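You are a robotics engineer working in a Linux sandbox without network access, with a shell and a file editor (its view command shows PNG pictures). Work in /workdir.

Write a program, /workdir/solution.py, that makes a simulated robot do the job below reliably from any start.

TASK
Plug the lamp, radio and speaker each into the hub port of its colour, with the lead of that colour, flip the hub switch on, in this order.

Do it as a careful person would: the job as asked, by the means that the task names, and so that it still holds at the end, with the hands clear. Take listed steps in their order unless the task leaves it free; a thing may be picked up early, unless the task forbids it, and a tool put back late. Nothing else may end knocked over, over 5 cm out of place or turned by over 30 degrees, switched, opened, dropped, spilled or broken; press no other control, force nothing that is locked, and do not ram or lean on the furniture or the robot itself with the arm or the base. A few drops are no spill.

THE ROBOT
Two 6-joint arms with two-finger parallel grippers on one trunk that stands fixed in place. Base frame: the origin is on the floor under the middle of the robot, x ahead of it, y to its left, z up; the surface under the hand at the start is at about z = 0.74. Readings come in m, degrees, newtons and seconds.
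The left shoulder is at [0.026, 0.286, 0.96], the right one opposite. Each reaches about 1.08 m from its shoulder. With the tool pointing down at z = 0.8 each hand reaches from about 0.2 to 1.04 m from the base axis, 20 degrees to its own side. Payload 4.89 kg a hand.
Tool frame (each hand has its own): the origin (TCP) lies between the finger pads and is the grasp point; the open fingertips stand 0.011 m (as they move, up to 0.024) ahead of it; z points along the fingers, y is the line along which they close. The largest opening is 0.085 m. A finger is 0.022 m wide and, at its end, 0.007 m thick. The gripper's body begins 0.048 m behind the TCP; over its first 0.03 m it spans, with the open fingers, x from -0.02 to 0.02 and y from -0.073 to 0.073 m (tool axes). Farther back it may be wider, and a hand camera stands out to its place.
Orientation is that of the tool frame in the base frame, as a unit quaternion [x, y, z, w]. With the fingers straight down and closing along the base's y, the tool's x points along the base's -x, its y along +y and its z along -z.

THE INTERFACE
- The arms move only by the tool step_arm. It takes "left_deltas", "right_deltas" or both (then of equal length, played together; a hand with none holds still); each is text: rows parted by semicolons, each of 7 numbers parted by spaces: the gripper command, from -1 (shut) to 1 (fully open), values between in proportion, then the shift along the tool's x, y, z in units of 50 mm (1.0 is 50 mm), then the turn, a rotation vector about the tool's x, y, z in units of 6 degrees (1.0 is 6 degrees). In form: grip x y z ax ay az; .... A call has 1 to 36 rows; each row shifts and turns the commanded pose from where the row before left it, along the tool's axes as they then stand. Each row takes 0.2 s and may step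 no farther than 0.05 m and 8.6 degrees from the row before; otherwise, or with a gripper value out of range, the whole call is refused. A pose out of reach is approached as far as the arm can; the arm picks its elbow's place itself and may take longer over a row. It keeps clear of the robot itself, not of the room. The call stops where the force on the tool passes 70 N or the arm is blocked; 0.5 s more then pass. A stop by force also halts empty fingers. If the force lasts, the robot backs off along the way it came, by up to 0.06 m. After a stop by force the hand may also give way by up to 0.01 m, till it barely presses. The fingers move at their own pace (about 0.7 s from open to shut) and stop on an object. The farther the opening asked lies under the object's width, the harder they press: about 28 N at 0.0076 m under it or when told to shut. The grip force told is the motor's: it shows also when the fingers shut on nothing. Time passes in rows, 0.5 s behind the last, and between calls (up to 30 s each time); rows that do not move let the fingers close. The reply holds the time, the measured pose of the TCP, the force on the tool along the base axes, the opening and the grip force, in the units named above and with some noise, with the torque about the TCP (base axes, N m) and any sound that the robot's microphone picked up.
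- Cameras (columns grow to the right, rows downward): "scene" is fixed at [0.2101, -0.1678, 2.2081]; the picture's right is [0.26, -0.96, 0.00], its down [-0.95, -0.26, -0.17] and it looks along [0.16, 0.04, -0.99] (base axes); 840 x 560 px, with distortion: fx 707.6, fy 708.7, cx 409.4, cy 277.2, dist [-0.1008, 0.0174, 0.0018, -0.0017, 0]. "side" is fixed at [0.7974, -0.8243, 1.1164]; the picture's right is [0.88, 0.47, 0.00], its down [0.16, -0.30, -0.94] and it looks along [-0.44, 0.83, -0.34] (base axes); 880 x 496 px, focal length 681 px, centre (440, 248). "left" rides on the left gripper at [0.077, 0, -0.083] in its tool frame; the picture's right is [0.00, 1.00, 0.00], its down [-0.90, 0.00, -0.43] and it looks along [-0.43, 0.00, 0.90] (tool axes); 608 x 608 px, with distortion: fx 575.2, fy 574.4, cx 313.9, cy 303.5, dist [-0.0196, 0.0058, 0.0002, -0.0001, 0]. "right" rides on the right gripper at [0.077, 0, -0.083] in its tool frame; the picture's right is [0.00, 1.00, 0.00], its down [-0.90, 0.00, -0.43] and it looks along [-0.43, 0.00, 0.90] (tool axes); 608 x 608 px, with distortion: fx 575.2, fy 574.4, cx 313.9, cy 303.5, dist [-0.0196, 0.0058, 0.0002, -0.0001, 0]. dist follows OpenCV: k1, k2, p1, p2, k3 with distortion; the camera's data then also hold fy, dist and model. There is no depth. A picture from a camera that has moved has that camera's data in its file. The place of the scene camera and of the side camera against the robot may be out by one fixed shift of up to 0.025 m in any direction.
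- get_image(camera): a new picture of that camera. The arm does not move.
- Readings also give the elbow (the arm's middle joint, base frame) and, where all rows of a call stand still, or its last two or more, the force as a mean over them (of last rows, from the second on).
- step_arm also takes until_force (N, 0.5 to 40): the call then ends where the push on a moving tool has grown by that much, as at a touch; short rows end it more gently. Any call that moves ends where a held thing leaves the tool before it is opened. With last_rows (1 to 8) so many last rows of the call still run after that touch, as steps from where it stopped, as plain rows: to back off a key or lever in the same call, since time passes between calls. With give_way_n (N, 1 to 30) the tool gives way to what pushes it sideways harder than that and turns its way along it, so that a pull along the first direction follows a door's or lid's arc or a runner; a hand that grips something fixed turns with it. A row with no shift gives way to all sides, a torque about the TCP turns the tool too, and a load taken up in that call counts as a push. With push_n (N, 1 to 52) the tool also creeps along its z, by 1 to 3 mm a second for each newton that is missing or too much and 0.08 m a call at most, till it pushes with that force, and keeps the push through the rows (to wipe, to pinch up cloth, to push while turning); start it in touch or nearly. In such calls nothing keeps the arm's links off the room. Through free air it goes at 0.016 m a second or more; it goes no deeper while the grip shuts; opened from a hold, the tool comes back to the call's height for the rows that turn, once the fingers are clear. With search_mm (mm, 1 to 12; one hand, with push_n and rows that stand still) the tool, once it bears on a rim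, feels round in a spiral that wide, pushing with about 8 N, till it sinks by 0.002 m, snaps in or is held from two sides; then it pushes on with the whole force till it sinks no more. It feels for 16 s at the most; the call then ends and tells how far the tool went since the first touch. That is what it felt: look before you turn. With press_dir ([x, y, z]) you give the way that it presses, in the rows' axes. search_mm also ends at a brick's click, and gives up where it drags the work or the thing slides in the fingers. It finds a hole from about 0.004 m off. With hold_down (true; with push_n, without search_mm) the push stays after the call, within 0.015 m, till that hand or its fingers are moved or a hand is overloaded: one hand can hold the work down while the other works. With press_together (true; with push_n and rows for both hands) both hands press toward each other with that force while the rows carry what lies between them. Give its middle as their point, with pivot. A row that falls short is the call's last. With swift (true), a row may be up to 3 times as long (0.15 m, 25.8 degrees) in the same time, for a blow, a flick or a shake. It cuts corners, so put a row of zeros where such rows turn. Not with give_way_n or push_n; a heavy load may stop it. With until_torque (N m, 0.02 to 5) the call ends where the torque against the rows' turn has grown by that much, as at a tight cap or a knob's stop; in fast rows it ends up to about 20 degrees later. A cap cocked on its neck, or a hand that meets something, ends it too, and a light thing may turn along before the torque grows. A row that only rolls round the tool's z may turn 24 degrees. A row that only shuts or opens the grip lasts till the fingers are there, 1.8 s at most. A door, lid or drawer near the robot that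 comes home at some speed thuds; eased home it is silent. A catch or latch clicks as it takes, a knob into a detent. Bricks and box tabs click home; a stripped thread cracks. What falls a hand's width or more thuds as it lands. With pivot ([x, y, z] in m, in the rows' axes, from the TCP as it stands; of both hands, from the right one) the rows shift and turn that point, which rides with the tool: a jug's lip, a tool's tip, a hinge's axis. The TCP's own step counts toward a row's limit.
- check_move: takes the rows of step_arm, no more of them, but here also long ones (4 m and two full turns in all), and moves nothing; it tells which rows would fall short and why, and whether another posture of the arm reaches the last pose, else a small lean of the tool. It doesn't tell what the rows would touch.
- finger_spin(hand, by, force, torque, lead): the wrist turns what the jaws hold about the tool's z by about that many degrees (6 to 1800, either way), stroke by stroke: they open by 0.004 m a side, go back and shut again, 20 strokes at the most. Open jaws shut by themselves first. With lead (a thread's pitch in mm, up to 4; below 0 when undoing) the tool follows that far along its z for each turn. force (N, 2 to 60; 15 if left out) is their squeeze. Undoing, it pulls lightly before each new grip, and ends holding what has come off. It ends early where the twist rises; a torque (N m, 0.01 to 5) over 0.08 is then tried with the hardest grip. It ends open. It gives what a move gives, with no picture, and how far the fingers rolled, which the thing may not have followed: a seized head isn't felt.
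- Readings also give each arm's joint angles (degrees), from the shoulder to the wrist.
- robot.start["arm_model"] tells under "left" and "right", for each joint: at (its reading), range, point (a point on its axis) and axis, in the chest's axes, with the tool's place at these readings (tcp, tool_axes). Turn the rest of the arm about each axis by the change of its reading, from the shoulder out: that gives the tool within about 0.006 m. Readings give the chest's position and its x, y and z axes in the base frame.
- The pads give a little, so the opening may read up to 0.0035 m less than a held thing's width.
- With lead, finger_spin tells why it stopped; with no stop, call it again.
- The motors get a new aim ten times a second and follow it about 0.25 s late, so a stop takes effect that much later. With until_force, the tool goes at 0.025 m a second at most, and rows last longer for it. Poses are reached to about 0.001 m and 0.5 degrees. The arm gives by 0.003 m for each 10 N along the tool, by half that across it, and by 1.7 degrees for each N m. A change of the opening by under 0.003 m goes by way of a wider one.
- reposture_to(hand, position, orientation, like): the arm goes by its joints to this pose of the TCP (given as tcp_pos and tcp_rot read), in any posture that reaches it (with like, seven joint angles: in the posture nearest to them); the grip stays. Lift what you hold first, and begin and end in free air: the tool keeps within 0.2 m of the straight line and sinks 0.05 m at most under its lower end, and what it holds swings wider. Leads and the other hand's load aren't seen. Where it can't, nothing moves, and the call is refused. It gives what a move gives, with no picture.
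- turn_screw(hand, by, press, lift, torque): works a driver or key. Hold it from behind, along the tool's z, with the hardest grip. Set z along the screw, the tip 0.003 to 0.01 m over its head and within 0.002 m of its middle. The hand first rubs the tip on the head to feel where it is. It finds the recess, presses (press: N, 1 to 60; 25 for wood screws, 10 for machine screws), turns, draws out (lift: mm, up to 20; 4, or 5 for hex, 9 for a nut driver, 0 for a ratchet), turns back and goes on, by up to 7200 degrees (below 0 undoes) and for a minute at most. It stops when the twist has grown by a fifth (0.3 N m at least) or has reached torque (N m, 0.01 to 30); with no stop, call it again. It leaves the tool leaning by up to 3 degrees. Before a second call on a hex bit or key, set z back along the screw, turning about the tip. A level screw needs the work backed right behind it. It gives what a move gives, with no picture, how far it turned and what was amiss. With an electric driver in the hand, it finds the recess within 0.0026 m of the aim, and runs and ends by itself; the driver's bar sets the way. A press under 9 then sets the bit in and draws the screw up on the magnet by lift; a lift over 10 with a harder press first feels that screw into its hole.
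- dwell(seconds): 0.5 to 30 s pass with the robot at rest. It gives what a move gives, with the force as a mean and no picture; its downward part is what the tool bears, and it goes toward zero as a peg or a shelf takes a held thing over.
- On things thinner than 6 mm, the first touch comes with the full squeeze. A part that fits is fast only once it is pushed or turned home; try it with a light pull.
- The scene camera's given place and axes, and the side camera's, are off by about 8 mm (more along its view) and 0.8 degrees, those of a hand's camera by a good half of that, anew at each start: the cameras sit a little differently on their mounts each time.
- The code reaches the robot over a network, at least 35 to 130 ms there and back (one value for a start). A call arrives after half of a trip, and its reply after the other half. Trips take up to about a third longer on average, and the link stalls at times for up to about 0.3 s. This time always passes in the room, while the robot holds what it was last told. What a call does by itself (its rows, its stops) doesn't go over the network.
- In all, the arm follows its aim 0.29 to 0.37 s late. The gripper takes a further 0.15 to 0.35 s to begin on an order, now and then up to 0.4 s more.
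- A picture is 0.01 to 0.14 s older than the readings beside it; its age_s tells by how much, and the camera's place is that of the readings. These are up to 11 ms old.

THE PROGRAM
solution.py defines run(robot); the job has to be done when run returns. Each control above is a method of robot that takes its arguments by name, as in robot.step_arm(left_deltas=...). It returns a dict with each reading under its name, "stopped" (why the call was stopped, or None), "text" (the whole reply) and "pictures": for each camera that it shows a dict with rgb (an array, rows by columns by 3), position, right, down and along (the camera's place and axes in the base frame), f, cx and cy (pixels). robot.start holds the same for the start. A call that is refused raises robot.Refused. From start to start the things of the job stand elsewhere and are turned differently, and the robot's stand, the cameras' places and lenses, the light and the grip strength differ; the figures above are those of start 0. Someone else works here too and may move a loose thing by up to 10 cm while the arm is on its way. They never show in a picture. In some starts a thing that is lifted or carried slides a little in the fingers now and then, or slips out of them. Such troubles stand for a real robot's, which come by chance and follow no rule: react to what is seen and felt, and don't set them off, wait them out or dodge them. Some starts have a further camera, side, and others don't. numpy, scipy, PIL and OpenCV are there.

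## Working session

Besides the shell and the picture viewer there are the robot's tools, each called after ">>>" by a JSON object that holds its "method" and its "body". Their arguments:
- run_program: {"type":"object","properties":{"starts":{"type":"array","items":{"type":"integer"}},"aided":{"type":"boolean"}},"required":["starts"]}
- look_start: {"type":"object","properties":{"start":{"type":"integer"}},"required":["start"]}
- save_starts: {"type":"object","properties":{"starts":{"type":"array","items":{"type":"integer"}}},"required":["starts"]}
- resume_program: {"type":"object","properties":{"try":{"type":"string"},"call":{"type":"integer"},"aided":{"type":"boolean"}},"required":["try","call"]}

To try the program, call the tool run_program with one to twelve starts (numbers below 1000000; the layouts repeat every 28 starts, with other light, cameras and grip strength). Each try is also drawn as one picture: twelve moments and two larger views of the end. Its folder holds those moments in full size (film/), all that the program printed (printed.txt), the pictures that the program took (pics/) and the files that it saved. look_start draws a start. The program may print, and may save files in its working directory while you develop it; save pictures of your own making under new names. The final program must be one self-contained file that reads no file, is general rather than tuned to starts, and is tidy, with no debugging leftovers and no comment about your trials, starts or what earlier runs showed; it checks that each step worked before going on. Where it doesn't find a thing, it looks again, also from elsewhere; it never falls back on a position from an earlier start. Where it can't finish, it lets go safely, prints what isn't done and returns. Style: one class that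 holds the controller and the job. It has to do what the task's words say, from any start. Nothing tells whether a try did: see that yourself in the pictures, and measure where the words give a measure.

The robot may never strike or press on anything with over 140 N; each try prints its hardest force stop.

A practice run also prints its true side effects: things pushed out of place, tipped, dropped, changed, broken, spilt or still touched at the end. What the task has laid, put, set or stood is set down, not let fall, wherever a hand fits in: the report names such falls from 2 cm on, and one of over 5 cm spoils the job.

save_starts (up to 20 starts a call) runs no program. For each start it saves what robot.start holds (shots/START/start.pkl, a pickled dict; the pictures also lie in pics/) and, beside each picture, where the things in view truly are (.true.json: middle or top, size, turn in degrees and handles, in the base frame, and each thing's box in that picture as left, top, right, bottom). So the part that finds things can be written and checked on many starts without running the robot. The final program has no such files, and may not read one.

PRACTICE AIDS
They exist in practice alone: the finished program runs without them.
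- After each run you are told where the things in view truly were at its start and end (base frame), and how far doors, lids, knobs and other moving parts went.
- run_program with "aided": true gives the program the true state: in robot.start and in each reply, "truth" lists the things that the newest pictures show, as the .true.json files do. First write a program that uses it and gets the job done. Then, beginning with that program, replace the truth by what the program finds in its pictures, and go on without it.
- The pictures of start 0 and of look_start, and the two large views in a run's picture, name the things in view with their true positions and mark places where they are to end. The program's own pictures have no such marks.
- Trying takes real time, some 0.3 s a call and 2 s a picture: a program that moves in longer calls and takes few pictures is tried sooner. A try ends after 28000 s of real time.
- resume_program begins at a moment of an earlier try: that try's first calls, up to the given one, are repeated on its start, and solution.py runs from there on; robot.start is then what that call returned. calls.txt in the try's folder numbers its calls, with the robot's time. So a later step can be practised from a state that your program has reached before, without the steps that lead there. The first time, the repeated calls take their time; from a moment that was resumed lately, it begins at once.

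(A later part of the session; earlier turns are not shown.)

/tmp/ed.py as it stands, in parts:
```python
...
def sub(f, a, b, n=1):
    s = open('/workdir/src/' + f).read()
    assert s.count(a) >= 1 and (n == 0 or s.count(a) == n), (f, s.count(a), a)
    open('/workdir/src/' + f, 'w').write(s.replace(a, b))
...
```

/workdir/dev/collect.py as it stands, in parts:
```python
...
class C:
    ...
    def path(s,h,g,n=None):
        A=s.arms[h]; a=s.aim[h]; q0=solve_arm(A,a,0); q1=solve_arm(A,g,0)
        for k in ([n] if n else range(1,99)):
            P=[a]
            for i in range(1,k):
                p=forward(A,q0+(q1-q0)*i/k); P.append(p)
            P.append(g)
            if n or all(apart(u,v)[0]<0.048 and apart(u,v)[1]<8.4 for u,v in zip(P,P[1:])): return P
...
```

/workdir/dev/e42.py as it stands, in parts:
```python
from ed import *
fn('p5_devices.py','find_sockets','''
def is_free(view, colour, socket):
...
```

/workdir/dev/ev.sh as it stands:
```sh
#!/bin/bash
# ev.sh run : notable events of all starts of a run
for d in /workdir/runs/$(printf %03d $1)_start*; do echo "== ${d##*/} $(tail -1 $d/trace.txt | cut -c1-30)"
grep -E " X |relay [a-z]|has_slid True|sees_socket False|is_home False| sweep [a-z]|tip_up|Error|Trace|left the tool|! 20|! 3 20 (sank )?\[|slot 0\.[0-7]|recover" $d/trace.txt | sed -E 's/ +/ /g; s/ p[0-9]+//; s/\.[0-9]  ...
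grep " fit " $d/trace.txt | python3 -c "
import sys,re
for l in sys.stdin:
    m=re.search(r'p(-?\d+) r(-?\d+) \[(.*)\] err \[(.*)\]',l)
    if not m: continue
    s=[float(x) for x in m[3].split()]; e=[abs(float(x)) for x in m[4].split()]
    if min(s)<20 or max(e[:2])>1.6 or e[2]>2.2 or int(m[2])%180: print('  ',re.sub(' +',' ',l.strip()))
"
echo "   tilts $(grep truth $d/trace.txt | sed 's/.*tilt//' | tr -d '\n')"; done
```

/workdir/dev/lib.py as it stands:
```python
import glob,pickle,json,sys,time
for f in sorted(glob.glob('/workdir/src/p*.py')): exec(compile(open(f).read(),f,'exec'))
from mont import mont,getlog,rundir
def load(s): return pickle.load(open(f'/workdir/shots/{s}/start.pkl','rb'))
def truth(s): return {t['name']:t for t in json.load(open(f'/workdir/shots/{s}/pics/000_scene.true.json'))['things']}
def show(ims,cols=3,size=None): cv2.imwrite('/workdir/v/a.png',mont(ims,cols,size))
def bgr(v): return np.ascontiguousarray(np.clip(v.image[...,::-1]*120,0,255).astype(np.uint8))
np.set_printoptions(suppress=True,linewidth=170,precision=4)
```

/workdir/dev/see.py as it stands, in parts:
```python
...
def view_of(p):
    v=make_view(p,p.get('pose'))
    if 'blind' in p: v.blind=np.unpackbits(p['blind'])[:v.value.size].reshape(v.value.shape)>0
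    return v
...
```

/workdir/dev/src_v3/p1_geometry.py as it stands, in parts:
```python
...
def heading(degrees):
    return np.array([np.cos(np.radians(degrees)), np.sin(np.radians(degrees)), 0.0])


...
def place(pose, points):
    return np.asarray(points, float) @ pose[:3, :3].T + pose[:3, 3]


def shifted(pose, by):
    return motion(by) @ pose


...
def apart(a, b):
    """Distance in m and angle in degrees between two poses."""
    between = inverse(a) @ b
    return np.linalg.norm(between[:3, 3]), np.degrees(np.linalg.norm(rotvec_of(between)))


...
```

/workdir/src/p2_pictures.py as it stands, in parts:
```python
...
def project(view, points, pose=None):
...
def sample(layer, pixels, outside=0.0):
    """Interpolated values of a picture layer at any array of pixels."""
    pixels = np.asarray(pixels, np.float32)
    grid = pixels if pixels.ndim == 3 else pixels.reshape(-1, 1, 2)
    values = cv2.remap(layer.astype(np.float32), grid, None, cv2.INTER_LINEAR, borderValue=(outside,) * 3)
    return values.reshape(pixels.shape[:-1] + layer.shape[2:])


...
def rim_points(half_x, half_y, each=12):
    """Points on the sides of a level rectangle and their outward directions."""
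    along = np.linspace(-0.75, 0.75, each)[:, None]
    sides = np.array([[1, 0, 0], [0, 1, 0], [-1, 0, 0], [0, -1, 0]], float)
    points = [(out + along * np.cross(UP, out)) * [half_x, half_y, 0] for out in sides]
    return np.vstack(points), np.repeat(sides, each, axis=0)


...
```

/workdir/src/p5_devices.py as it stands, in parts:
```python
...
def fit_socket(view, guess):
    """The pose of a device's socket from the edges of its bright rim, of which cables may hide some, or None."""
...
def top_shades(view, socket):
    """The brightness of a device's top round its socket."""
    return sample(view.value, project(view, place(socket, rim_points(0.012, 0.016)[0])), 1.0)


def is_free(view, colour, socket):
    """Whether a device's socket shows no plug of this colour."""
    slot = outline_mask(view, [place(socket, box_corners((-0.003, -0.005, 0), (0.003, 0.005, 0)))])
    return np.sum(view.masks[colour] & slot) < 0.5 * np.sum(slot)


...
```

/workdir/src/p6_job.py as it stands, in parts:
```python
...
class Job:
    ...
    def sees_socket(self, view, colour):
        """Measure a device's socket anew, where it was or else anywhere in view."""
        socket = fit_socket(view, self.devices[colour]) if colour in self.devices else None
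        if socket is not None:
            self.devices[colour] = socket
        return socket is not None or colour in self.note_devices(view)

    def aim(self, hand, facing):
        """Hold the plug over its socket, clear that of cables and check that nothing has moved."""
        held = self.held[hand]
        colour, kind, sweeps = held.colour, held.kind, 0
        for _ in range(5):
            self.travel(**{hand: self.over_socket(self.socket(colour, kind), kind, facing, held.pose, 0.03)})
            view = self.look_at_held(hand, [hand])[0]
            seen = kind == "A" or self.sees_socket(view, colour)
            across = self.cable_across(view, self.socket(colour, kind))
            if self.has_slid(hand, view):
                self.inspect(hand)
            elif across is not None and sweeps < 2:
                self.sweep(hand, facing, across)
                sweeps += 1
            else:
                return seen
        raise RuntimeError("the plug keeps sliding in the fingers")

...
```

>>> {"method": "run_program", "body": {"starts": [9,27,10,11,12,13,14,15], "aided": true}}

```text
start 9: the program ran to its end; ended at 624 s after 307 calls; force stops 0; side effects: none; picture: runs/036_start9/film.png
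truly, at the start (base frame, m): short red lead middle [0.58, -0.002, 0.742]; red lead usb-a plug middle [0.532, 0.188, 0.744], turned -168.0 degrees; red lead usb-c plug middle [0.622, -0.189, 0.743], turned 12.0 degrees; short yellow lead middle [0.581, 0.077, 0.742]; yellow lead usb-a plug middle [0.53, 0.265, 0.744], turned -166.0 degrees; yellow lead usb-c plug middle [0.625, -0.11, 0.743], turned 9.0 degrees; short blue lead middle [0.547, 0.002, 0.743]; blue lead usb-a plug middle [0.59, 0.192, 0.744], turned 170.0 degrees; blue lead usb-c plug middle [0.509, -0.185, 0.743], turned -12.0 degrees; hub switch middle [0.645, 0.04, 0.772], turned to -12.0 degrees (shut -12.0, open 12.0); red lamp middle [0.68, 0.262, 0.77], turned -80.0 degrees; green cell middle [0.558, -0.31, 0.761], turned 90.0 degrees; green cell middle [0.513, -0.31, 0.761], turned -90.0 degrees; green cell middle [0.603, -0.31, 0.761], turned 90.0 degrees; green cell middle [0.648, -0.31, 0.761], turned -90.0 degrees; cell rest middle [0.58, -0.31, 0.75], turned -90.0 degrees
truly, at the end (base frame, m): short red lead middle [0.645, 0.217, 0.787]; red lead usb-a plug middle [0.645, 0.16, 0.777], turned -90.0 degrees; red lead usb-c plug middle [0.682, 0.262, 0.808], turned -80.0 degrees; short yellow lead middle [0.646, 0.031, 0.785]; yellow lead usb-a plug middle [0.645, 0.12, 0.777], turned -90.0 degrees; yellow lead usb-c plug middle [0.681, -0.018, 0.8], turned -103.0 degrees; short blue lead middle [0.696, -0.034, 0.801]; blue lead usb-a plug middle [0.645, 0.08, 0.777], turned -90.0 degrees; blue lead usb-c plug middle [0.77, -0.11, 0.806], turned -106.0 degrees; hub switch middle [0.645, 0.04, 0.772], turned to 12.0 degrees (shut -12.0, open 12.0); battery case middle [0.545, -0.52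, 0.751], turned -90.0 degrees; green cell middle [0.513, -0.31, 0.761], turned -90.0 degrees; green cell middle [0.558, -0.31, 0.761], turned 90.0 degrees; green cell middle [0.603, -0.31, 0.761], turned 90.0 degrees; cell rest middle [0.58, -0.31, 0.75], turned -90.0 degrees; orange case lid middle [0.67, -0.52, 0.748], turned -90.0 degrees
truly, parts that move: hub switch turns from -12 (shut) to 12 (open) degrees: -12 at the start, -12 to 12 on the way, 12 at the end

start 27: the program ran to its end; ended at 654 s after 330 calls; force stops 0; side effects: none; picture: runs/036_start27/film.png
truly, at the start (base frame, m): short red lead middle [0.662, -0.107, 0.742]; red lead usb-a plug middle [0.642, 0.088, 0.744], turned -174.0 degrees; red lead usb-c plug middle [0.681, -0.298, 0.743], turned 6.0 degrees; short yellow lead middle [0.59, -0.049, 0.742]; yellow lead usb-a plug middle [0.586, 0.146, 0.744], turned -179.0 degrees; yellow lead usb-c plug middle [0.595, -0.241, 0.743], turned 1.0 degrees; short blue lead middle [0.483, -0.019, 0.742]; blue lead usb-a plug middle [0.424, 0.168, 0.744], turned -162.0 degrees; blue lead usb-c plug middle [0.541, -0.202, 0.743], turned 18.0 degrees; hub switch middle [0.695, -0.06, 0.772], turned to -12.0 degrees (shut -12.0, open 12.0); green cell middle [0.563, -0.41, 0.761], turned -90.0 degrees; green cell middle [0.608, -0.41, 0.761], turned 90.0 degrees; green cell middle [0.653, -0.41, 0.761], turned 90.0 degrees; cell rest middle [0.63, -0.41, 0.75], turned -90.0 degrees; green cell middle [0.698, -0.41, 0.761], turned -90.0 degrees; red lamp middle [0.751, 0.081, 0.77], turned -94.0 degrees
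truly, at the end (base frame, m): short red lead middle [0.723, 0.089, 0.791]; red lead usb-a plug middle [0.695, 0.06, 0.777], turned -88.0 degrees; red lead usb-c plug middle [0.753, 0.081, 0.807], turned -94.0 degrees; short yellow lead middle [0.719, -0.068, 0.792]; yellow lead usb-a plug middle [0.695, 0.02, 0.777], turned -90.0 degrees; yellow lead usb-c plug middle [0.778, -0.108, 0.8], turned -103.0 degrees; short blue lead middle [0.764, -0.123, 0.794]; blue lead usb-a plug middle [0.695, -0.02, 0.777], turned -90.0 degrees; blue lead usb-c plug middle [0.829, -0.202, 0.805], turned 67.0 degrees; hub switch middle [0.695, -0.06, 0.772], turned to 12.0 degrees (shut -12.0, open 12.0); green cell middle [0.563, -0.41, 0.761], turned -90.0 degrees; green cell middle [0.608, -0.41, 0.761], turned 90.0 degrees; cell rest middle [0.63, -0.41, 0.75], turned -90.0 degrees; green cell middle [0.653, -0.41, 0.761], turned 90.0 degrees; battery case middle [0.595, -0.62, 0.751], turned -90.0 degrees; green cell middle [0.698, -0.41, 0.761], turned -90.0 degrees
truly, parts that move: hub switch turns from -12 (shut) to 12 (open) degrees: -12 at the start, -12 to 12 on the way, 12 at the end

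start 10: the program ran to its end; ended at 669 s after 332 calls; force stops 0; side effects: none; picture: runs/036_start10/film.png
truly, at the start (base frame, m): short red lead middle [0.527, -0.037, 0.742]; red lead usb-a plug middle [0.528, 0.159, 0.744], turned 180.0 degrees; red lead usb-c plug middle [0.526, -0.229, 0.743], turned 0.0 degrees; short yellow lead middle [0.564, 0.034, 0.742]; yellow lead usb-a plug middle [0.571, 0.23, 0.744], turned 178.0 degrees; yellow lead usb-c plug middle [0.556, -0.158, 0.743], turned -2.0 degrees; short blue lead middle [0.471, -0.034, 0.742]; blue lead usb-a plug middle [0.494, 0.16, 0.744], turned 173.0 degrees; blue lead usb-c plug middle [0.447, -0.225, 0.743], turned -7.0 degrees; hub switch middle [0.645, -0.01, 0.772], turned to -12.0 degrees (shut -12.0, open 12.0); red lamp middle [0.715, 0.143, 0.77], turned -88.0 degrees; green cell middle [0.513, -0.36, 0.761], turned -90.0 degrees; green cell middle [0.558, -0.36, 0.761], turned 90.0 degrees; green cell middle [0.603, -0.36, 0.761], turned 90.0 degrees; yellow radio middle [0.636, -0.117, 0.766], turned -64.0 degrees; cell rest middle [0.58, -0.36, 0.75], turned -90.0 degrees
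truly, at the end (base frame, m): short red lead middle [0.65, 0.135, 0.789]; red lead usb-a plug middle [0.645, 0.11, 0.777], turned -90.0 degrees; red lead usb-c plug middle [0.718, 0.143, 0.808], turned 96.0 degrees; short yellow lead middle [0.621, -0.034, 0.786]; yellow lead usb-a plug middle [0.645, 0.07, 0.777], turned -91.0 degrees; yellow lead usb-c plug middle [0.638, -0.116, 0.8], turned -63.0 degrees; short blue lead middle [0.717, -0.042, 0.792]; blue lead usb-a plug middle [0.645, 0.03, 0.777], turned -90.0 degrees; blue lead usb-c plug middle [0.776, -0.082, 0.805], turned -84.0 degrees; hub switch middle [0.645, -0.01, 0.772], turned to 12.0 degrees (shut -12.0, open 12.0); green cell middle [0.513, -0.36, 0.761], turned -90.0 degrees; green cell middle [0.558, -0.36, 0.761], turned 90.0 degrees; battery case middle [0.545, -0.57, 0.751], turned -90.0 degrees; green cell middle [0.603, -0.36, 0.761], turned 90.0 degrees; cell rest middle [0.58, -0.36, 0.75], turned -90.0 degrees; green cell middle [0.648, -0.36, 0.761], turned -90.0 degrees
truly, parts that move: hub switch turns from -12 (shut) to 12 (open) degrees: -12 at the start, -12 to 12 on the way, 12 at the end
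blue USB-C plug: a move was stopped: stopped in row 10 (right hand): the held thing left the tool; the commanded pose is now the measured one

start 11: the program ran to its end; ended at 867 s after 439 calls; force stops 0; side effects: none; picture: runs/036_start11/film.png
truly, at the start (base frame, m): short red lead middle [0.677, 0.006, 0.742]; red lead usb-a plug middle [0.709, 0.2, 0.744], turned 171.0 degrees; red lead usb-c plug middle [0.646, -0.183, 0.743], turned -9.0 degrees; short yellow lead middle [0.651, 0.136, 0.742]; yellow lead usb-a plug middle [0.662, 0.332, 0.744], turned 177.0 degrees; yellow lead usb-c plug middle [0.64, -0.056, 0.743], turned -3.0 degrees; short blue lead middle [0.567, 0.103, 0.742]; blue lead usb-a plug middle [0.6, 0.296, 0.744], turned 170.0 degrees; blue lead usb-c plug middle [0.534, -0.086, 0.743], turned -10.0 degrees; hub switch middle [0.745, 0.09, 0.772], turned to -12.0 degrees (shut -12.0, open 12.0); green cell middle [0.613, -0.26, 0.761], turned -90.0 degrees; green cell middle [0.658, -0.26, 0.761], turned 90.0 degrees; red lamp middle [0.734, 0.324, 0.77], turned -110.0 degrees; green cell middle [0.703, -0.26, 0.761], turned 90.0 degrees; cell rest middle [0.68, -0.26, 0.75], turned -90.0 degrees; green cell middle [0.748, -0.26, 0.761], turned -90.0 degrees
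truly, at the end (base frame, m): short red lead middle [0.718, 0.271, 0.786]; red lead usb-a plug middle [0.745, 0.21, 0.777], turned -90.0 degrees; red lead usb-c plug middle [0.737, 0.323, 0.808], turned -110.0 degrees; short yellow lead middle [0.779, 0.106, 0.785]; yellow lead usb-a plug middle [0.745, 0.17, 0.777], turned -89.0 degrees; yellow lead usb-c plug middle [0.86, 0.09, 0.8], turned 67.0 degrees; short blue lead middle [0.782, 0.039, 0.791]; blue lead usb-a plug middle [0.745, 0.13, 0.777], turned -92.0 degrees; blue lead usb-c plug middle [0.849, -0.004, 0.806], turned -113.0 degrees; hub switch middle [0.745, 0.09, 0.772], turned to 12.0 degrees (shut -12.0, open 12.0); battery case middle [0.645, -0.47, 0.751], turned -90.0 degrees; green cell middle [0.613, -0.26, 0.761], turned -90.0 degrees; green cell middle [0.658, -0.26, 0.761], turned 90.0 degrees; red lamp middle [0.734, 0.323, 0.77], turned -110.0 degrees; cell rest middle [0.68, -0.26, 0.75], turned -90.0 degrees
truly, parts that move: hub switch turns from -12 (shut) to 12 (open) degrees: -12 at the start, -12 to 12 on the way, 12 at the end
red USB-C plug: a move was stopped: stopped in row 1 (right hand): the held thing left the tool; the commanded pose is now the measured one
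yellow USB-C plug: the plug did not go in

start 12: the program ran to its end; ended at 677 s after 327 calls; force stops 0; side effects: none; picture: runs/036_start12/film.png
truly, at the start (base frame, m): short red lead middle [0.646, -0.039, 0.742]; red lead usb-a plug middle [0.641, 0.157, 0.746], turned -179.0 degrees; red lead usb-c plug middle [0.65, -0.231, 0.743], turned 1.0 degrees; short yellow lead middle [0.631, 0.089, 0.742]; yellow lead usb-a plug middle [0.67, 0.281, 0.744], turned 169.0 degrees; yellow lead usb-c plug middle [0.594, -0.099, 0.743], turned -11.0 degrees; short blue lead middle [0.509, 0.046, 0.742]; blue lead usb-a plug middle [0.539, 0.239, 0.744], turned 171.0 degrees; blue lead usb-c plug middle [0.479, -0.144, 0.743], turned -9.0 degrees; hub switch middle [0.695, 0.04, 0.772], turned to -12.0 degrees (shut -12.0, open 12.0); green cell middle [0.653, -0.31, 0.761], turned 90.0 degrees; green cell middle [0.698, -0.31, 0.761], turned -90.0 degrees; green cell middle [0.608, -0.31, 0.761], turned 90.0 degrees; green cell middle [0.563, -0.31, 0.761], turned -90.0 degrees; cell rest middle [0.63, -0.31, 0.75], turned -90.0 degrees; blue speaker middle [0.728, -0.146, 0.769], turned -66.0 degrees
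truly, at the end (base frame, m): short red lead middle [0.731, 0.193, 0.79]; red lead usb-a plug middle [0.695, 0.16, 0.777], turned -90.0 degrees; red lead usb-c plug middle [0.774, 0.191, 0.807], turned -80.0 degrees; short yellow lead middle [0.69, 0.011, 0.788]; yellow lead usb-a plug middle [0.695, 0.12, 0.777], turned -90.0 degrees; yellow lead usb-c plug middle [0.72, -0.058, 0.8], turned -73.0 degrees; short blue lead middle [0.703, -0.041, 0.791]; blue lead usb-a plug middle [0.695, 0.08, 0.777], turned -90.0 degrees; blue lead usb-c plug middle [0.728, -0.147, 0.805], turned -66.0 degrees; hub switch middle [0.695, 0.04, 0.772], turned to 12.0 degrees (shut -12.0, open 12.0); battery case middle [0.595, -0.52, 0.751], turned -90.0 degrees; green cell middle [0.563, -0.31, 0.761], turned -90.0 degrees; green cell middle [0.608, -0.31, 0.761], turned 90.0 degrees; cell rest middle [0.63, -0.31, 0.75], turned -90.0 degrees; green cell middle [0.653, -0.31, 0.761], turned 90.0 degrees; orange case lid middle [0.72, -0.52, 0.748], turned -90.0 degrees
truly, parts that move: hub switch turns from -12 (shut) to 12 (open) degrees: -12 at the start, -12 to 12 on the way, 12 at the end

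start 13: the program ran to its end; ended at 659 s after 326 calls; force stops 0; side effects: none; picture: runs/036_start13/film.png
truly, at the start (base frame, m): short red lead middle [0.628, -0.037, 0.743]; red lead usb-a plug middle [0.59, 0.151, 0.744], turned -168.0 degrees; red lead usb-c plug middle [0.705, -0.209, 0.743], turned 28.0 degrees; short yellow lead middle [0.686, -0.003, 0.742]; yellow lead usb-a plug middle [0.741, 0.184, 0.744], turned 163.0 degrees; yellow lead usb-c plug middle [0.625, -0.186, 0.743], turned -19.0 degrees; short blue lead middle [0.481, -0.021, 0.742]; blue lead usb-a plug middle [0.434, 0.169, 0.744], turned -166.0 degrees; blue lead usb-c plug middle [0.526, -0.207, 0.743], turned 14.0 degrees; hub switch middle [0.645, 0.04, 0.772], turned to -12.0 degrees (shut -12.0, open 12.0); red lamp middle [0.634, 0.269, 0.77], turned -98.0 degrees; green cell middle [0.513, -0.31, 0.761], turned -90.0 degrees; green cell middle [0.558, -0.31, 0.761], turned 90.0 degrees; green cell middle [0.603, -0.31, 0.761], turned 90.0 degrees; cell rest middle [0.58, -0.31, 0.75], turned -90.0 degrees; green cell middle [0.648, -0.31, 0.761], turned -90.0 degrees
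truly, at the end (base frame, m): short red lead middle [0.627, 0.214, 0.785]; red lead usb-a plug middle [0.645, 0.16, 0.777], turned -90.0 degrees; red lead usb-c plug middle [0.637, 0.268, 0.808], turned -98.0 degrees; short yellow lead middle [0.688, 0.05, 0.797]; yellow lead usb-a plug middle [0.645, 0.12, 0.777], turned -91.0 degrees; yellow lead usb-c plug middle [0.754, 0.031, 0.799], turned -61.0 degrees; short blue lead middle [0.67, -0.031, 0.788]; blue lead usb-a plug middle [0.645, 0.08, 0.777], turned -90.0 degrees; blue lead usb-c plug middle [0.724, -0.098, 0.806], turned -97.0 degrees; hub switch middle [0.645, 0.04, 0.772], turned to 12.0 degrees (shut -12.0, open 12.0); battery case middle [0.545, -0.52, 0.751], turned -90.0 degrees; green cell middle [0.513, -0.31, 0.761], turned -90.0 degrees; green cell middle [0.558, -0.31, 0.761], turned 90.0 degrees; green cell middle [0.603, -0.31, 0.761], turned 90.0 degrees; cell rest middle [0.58, -0.31, 0.75], turned -90.0 degrees; orange case lid middle [0.67, -0.52, 0.748], turned -90.0 degrees
truly, parts that move: hub switch turns from -12 (shut) to 12 (open) degrees: -12 at the start, -12 to 12 on the way, 12 at the end

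start 14: the program ran to its end; ended at 769 s after 380 calls; force stops 0; side effects: none; picture: runs/036_start14/film.png
truly, at the start (base frame, m): short red lead middle [0.568, -0.004, 0.742]; red lead usb-a plug middle [0.529, 0.188, 0.744], turned -169.0 degrees; red lead usb-c plug middle [0.603, -0.193, 0.743], turned 11.0 degrees; short yellow lead middle [0.543, -0.109, 0.742]; yellow lead usb-a plug middle [0.502, 0.079, 0.744], turned -151.0 degrees; yellow lead usb-c plug middle [0.553, -0.3, 0.743], turned 2.0 degrees; short blue lead middle [0.443, -0.074, 0.742]; blue lead usb-a plug middle [0.405, 0.118, 0.744], turned -169.0 degrees; blue lead usb-c plug middle [0.481, -0.262, 0.743], turned 11.0 degrees; hub switch middle [0.645, -0.06, 0.772], turned to -12.0 degrees (shut -12.0, open 12.0); red lamp middle [0.721, 0.078, 0.77], turned -59.0 degrees; green cell middle [0.603, -0.41, 0.761], turned 90.0 degrees; green cell middle [0.558, -0.41, 0.761], turned 90.0 degrees; green cell middle [0.648, -0.41, 0.761], turned -90.0 degrees; green cell middle [0.513, -0.41, 0.761], turned -90.0 degrees; cell rest middle [0.58, -0.41, 0.75], turned -90.0 degrees
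truly, at the end (base frame, m): short red lead middle [0.679, 0.095, 0.789]; red lead usb-a plug middle [0.645, 0.06, 0.777], turned -91.0 degrees; red lead usb-c plug middle [0.724, 0.08, 0.807], turned -59.0 degrees; short yellow lead middle [0.679, -0.076, 0.793]; yellow lead usb-a plug middle [0.645, 0.02, 0.777], turned -90.0 degrees; yellow lead usb-c plug middle [0.744, -0.116, 0.8], turned -124.0 degrees; short blue lead middle [0.695, -0.142, 0.8]; blue lead usb-a plug middle [0.645, -0.02, 0.777], turned -91.0 degrees; blue lead usb-c plug middle [0.742, -0.221, 0.806], turned -67.0 degrees; hub switch middle [0.645, -0.06, 0.772], turned to 12.0 degrees (shut -12.0, open 12.0); green cell middle [0.513, -0.41, 0.761], turned -90.0 degrees; green cell middle [0.558, -0.41, 0.761], turned 90.0 degrees; green cell middle [0.603, -0.41, 0.761], turned 90.0 degrees; cell rest middle [0.58, -0.41, 0.75], turned -90.0 degrees; battery case middle [0.545, -0.62, 0.751], turned -90.0 degrees; green cell middle [0.648, -0.41, 0.761], turned -90.0 degrees
truly, parts that move: hub switch turns from -12 (shut) to 12 (open) degrees: -12 at the start, -12 to 12 on the way, 12 at the end
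blue USB-C plug: a move was stopped: stopped in row 1 (left hand): the held thing left the tool; the commanded pose is now the measured one

start 15: the program ran to its end; ended at 637 s after 319 calls; force stops 0; side effects: none; picture: runs/036_start15/film.png
truly, at the start (base frame, m): short red lead middle [0.518, -0.054, 0.742]; red lead usb-a plug middle [0.546, 0.14, 0.744], turned 172.0 degrees; red lead usb-c plug middle [0.491, -0.244, 0.743], turned -8.0 degrees; short yellow lead middle [0.56, 0.055, 0.742]; yellow lead usb-a plug middle [0.575, 0.25, 0.744], turned 176.0 degrees; yellow lead usb-c plug middle [0.545, -0.137, 0.743], turned -4.0 degrees; short blue lead middle [0.582, -0.021, 0.742]; blue lead usb-a plug middle [0.598, 0.174, 0.744], turned 175.0 degrees; blue lead usb-c plug middle [0.565, -0.212, 0.743], turned -5.0 degrees; hub switch middle [0.645, -0.01, 0.772], turned to -12.0 degrees (shut -12.0, open 12.0); green cell middle [0.513, -0.36, 0.761], turned -90.0 degrees; green cell middle [0.558, -0.36, 0.761], turned 90.0 degrees; red lamp middle [0.706, 0.095, 0.77], turned -116.0 degrees; green cell middle [0.603, -0.36, 0.761], turned 90.0 degrees; cell rest middle [0.58, -0.36, 0.75], turned -90.0 degrees; green cell middle [0.648, -0.36, 0.761], turned -90.0 degrees
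truly, at the end (base frame, m): short red lead middle [0.661, 0.121, 0.79]; red lead usb-a plug middle [0.645, 0.11, 0.777], turned -90.0 degrees; red lead usb-c plug middle [0.709, 0.094, 0.808], turned -116.0 degrees; short yellow lead middle [0.622, -0.037, 0.786]; yellow lead usb-a plug middle [0.645, 0.07, 0.777], turned -90.0 degrees; yellow lead usb-c plug middle [0.633, -0.118, 0.8], turned -91.0 degrees; short blue lead middle [0.672, -0.052, 0.789]; blue lead usb-a plug middle [0.645, 0.03, 0.777], turned -90.0 degrees; blue lead usb-c plug middle [0.725, -0.088, 0.805], turned -54.0 degrees; hub switch middle [0.645, -0.01, 0.772], turned to 12.0 degrees (shut -12.0, open 12.0); green cell middle [0.513, -0.36, 0.761], turned -90.0 degrees; green cell middle [0.558, -0.36, 0.761], turned 90.0 degrees; battery case middle [0.545, -0.57, 0.751], turned -90.0 degrees; green cell middle [0.603, -0.36, 0.761], turned 90.0 degrees; cell rest middle [0.58, -0.36, 0.75], turned -90.0 degrees; green cell middle [0.648, -0.36, 0.761], turned -90.0 degrees
truly, parts that move: hub switch turns from -12 (shut) to 12 (open) degrees: -12 at the start, -12 to 12 on the way, 12 at the end
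```

```bash
cd /workdir && dev/ev.sh 36 2>&1 | cut -c1-520; grep -h " top " runs/036_*/trace.txt | awk '{print $NF}' | sort | tr '\n' ' '; echo; grep -h " slot " runs/036_*/trace.txt | awk '{print $NF}' | sort | tr '\n' ' '; grep -c "is_empty True" runs/036_*/trace.txt
```

```text
== 036_start10 332 668.8 p83 real 1453 s
26 48 relay blue;44 108 relay yellow;262 554 ! 10 (right hand): the held thing left the tool;262 554 X hand_over a move was stopped: stopped in row 10 (right hand): the held;262 554 recover;331 665 recover;
   tilts  -0 1 1 3 1 2
== 036_start11 439 867.4 p108 real 2087 s
26 51 relay blue;45 115 relay yellow;65 185 relay red;132 331 ! 1 (right hand): the held thing left the tool;132 331 X hand_over a move was stopped: stopped in row 1 (right hand): the held ;132 331 recover;166 394 sweep left 1;169 401 sweep left 1;247 537 = sees_socket False;247 537 sweep left 1;250 542 = sees_socket False;250 542 sweep left 1;253 548 = sees_socket False;254 548 = sees_socket False;254 548 sweep left 1;257 555 = sees_socket False;257 555 sweep left 1;260 560 = sees_socket False;261 560 = sees_socke
   153 369.7 p36 fit [-12.3 21.8] p78 r0 [162. 5.] err [ 0.1 -0.3 0.2]
   296 626.5 p73 fit [-6.1 20.2] p88 r-90 [92. 47.] err [ 0.1 -0.1 -0.1]
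   307 640.6 p75 fit [-5.8 30.3] p3 r-90 [62. 59.] err [0.1 0.1 0.7]
   tilts  -0 2 4 4 1 2 2 2 2 1 1 1 1 1 1 1 3 3
== 036_start12 327 676.6 p88 real 1525 s
26 48 relay blue;44 113 relay yellow;89 226 = has_slid True;100 262 ! 20;101 264 ! 20 heard: snap;108 277 relay red;150 357 sweep left -1;153 364 sweep left -1;326 672 recover;
   138 333.7 p36 fit [-7.4 18.8] p84 r-90 [94. 62.] err [1.3 0.2 1.1]
   146 346.5 p38 fit [-7. 31.5] p8 r-90 [67. 96.] err [0.1 0.5 0.1]
   tilts  2 1 2 2 1 -0 4 1 1
== 036_start13 326 659.2 p82 real 1478 s
30 75 relay blue;50 133 relay yellow;325 655 recover;
   126 300.7 p32 fit [-9. 16.9] p88 r-90 [111. 59.] err [2.2 0.1 1. ]
   137 317.2 p34 fit [-7.9 32.6] p0 r-90 [ 17. 103.] err [-0.3 -0.1 0.4]
   tilts  1 3 1 1 1 2
== 036_start14 380 768.9 p91 real 1838 s
26 47 relay blue;47 120 relay yellow;67 191 relay blue;162 400 relay blue;289 623 sweep right -1;313 663 ! 1 (left hand): the held thing left the tool;313 663 X hand_over a move was stopped: stopped in row 1 (left hand): the held t;313 663 recover;344 719 sweep right -1;379 765 recover;
   136 353.3 p33 fit [-6.8 18.6] p95 r-90 [91. 44.] err [0.9 0.4 0.7]
   144 366.3 p35 fit [-7.4 31.9] p-2 r-90 [43. 81.] err [-0.1 -0.2 0.7]
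   235 541.9 p54 fit [-6.5 19.8] p91 r-90 [96. 51.] err [ 0.3 -0.4 0.5]
   244 553.9 p56 fit [-7.3 31.5] p-1 r-90 [78. 85.] err [ 0.2 -0.1 0. ]
   tilts  1 2 1 1 1 1 1 1
== 036_start15 319 637.0 p80 real 1420 s
26 51 relay blue;45 113 relay yellow;318 633 recover;
   tilts  1 -0 1 1 1 4
== 036_start27 330 653.7 p86 real 1600 s
26 47 relay blue;47 121 relay yellow;127 315 = sees_socket False;127 315 sweep left 1;130 322 = sees_socket False;130 322 sweep left 1;177 410 = has_slid True;329 650 recover;
   115 291.6 p30 fit [-6.6 18.5] p90 r-90 [94. 43.] err [0.7 0.2 0.4]
   123 304.8 p32 fit [-7.1 31.8] p-2 r-90 [-8. 82.] err [-0. 0. -0.2]
   tilts  1 3 1 1 -0 -0 1 -0 2
== 036_start9 307 623.9 p80 real 1384 s
26 49 relay blue;46 124 relay yellow;306 619 recover;
   113 278.0 p30 fit [-8.2 21. ] p86 r-90 [92. 66.] err [ 1.5 -0.1 1. ]
   124 293.2 p32 fit [-7.8 32.8] p7 r-90 [ 38. 115.] err [-0.3 0.2 0.4]
   tilts  -0 3 -0 3 1 2
0.25 0.26 0.27 0.27 0.27 0.27 0.28 0.31 0.31 0.31 0.32 0.32 0.32 0.35 0.36 0.37 0.37 0.37 0.37 0.37 0.38 0.38 0.40 0.41 
0.97 0.99 1.00 1.01 1.02 1.02 1.03 1.03 1.03 1.03 1.03 1.04 1.06 1.06 1.10 1.11 1.12 1.12 1.14 1.18 1.22 1.25 1.29 1.29 runs/036_start10/trace.txt:0
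runs/036_start11/trace.txt:0
runs/036_start12/trace.txt:0
runs/036_start13/trace.txt:0
runs/036_start14/trace.txt:0
runs/036_start15/trace.txt:0
runs/036_start27/trace.txt:0
runs/036_start9/trace.txt:0
```

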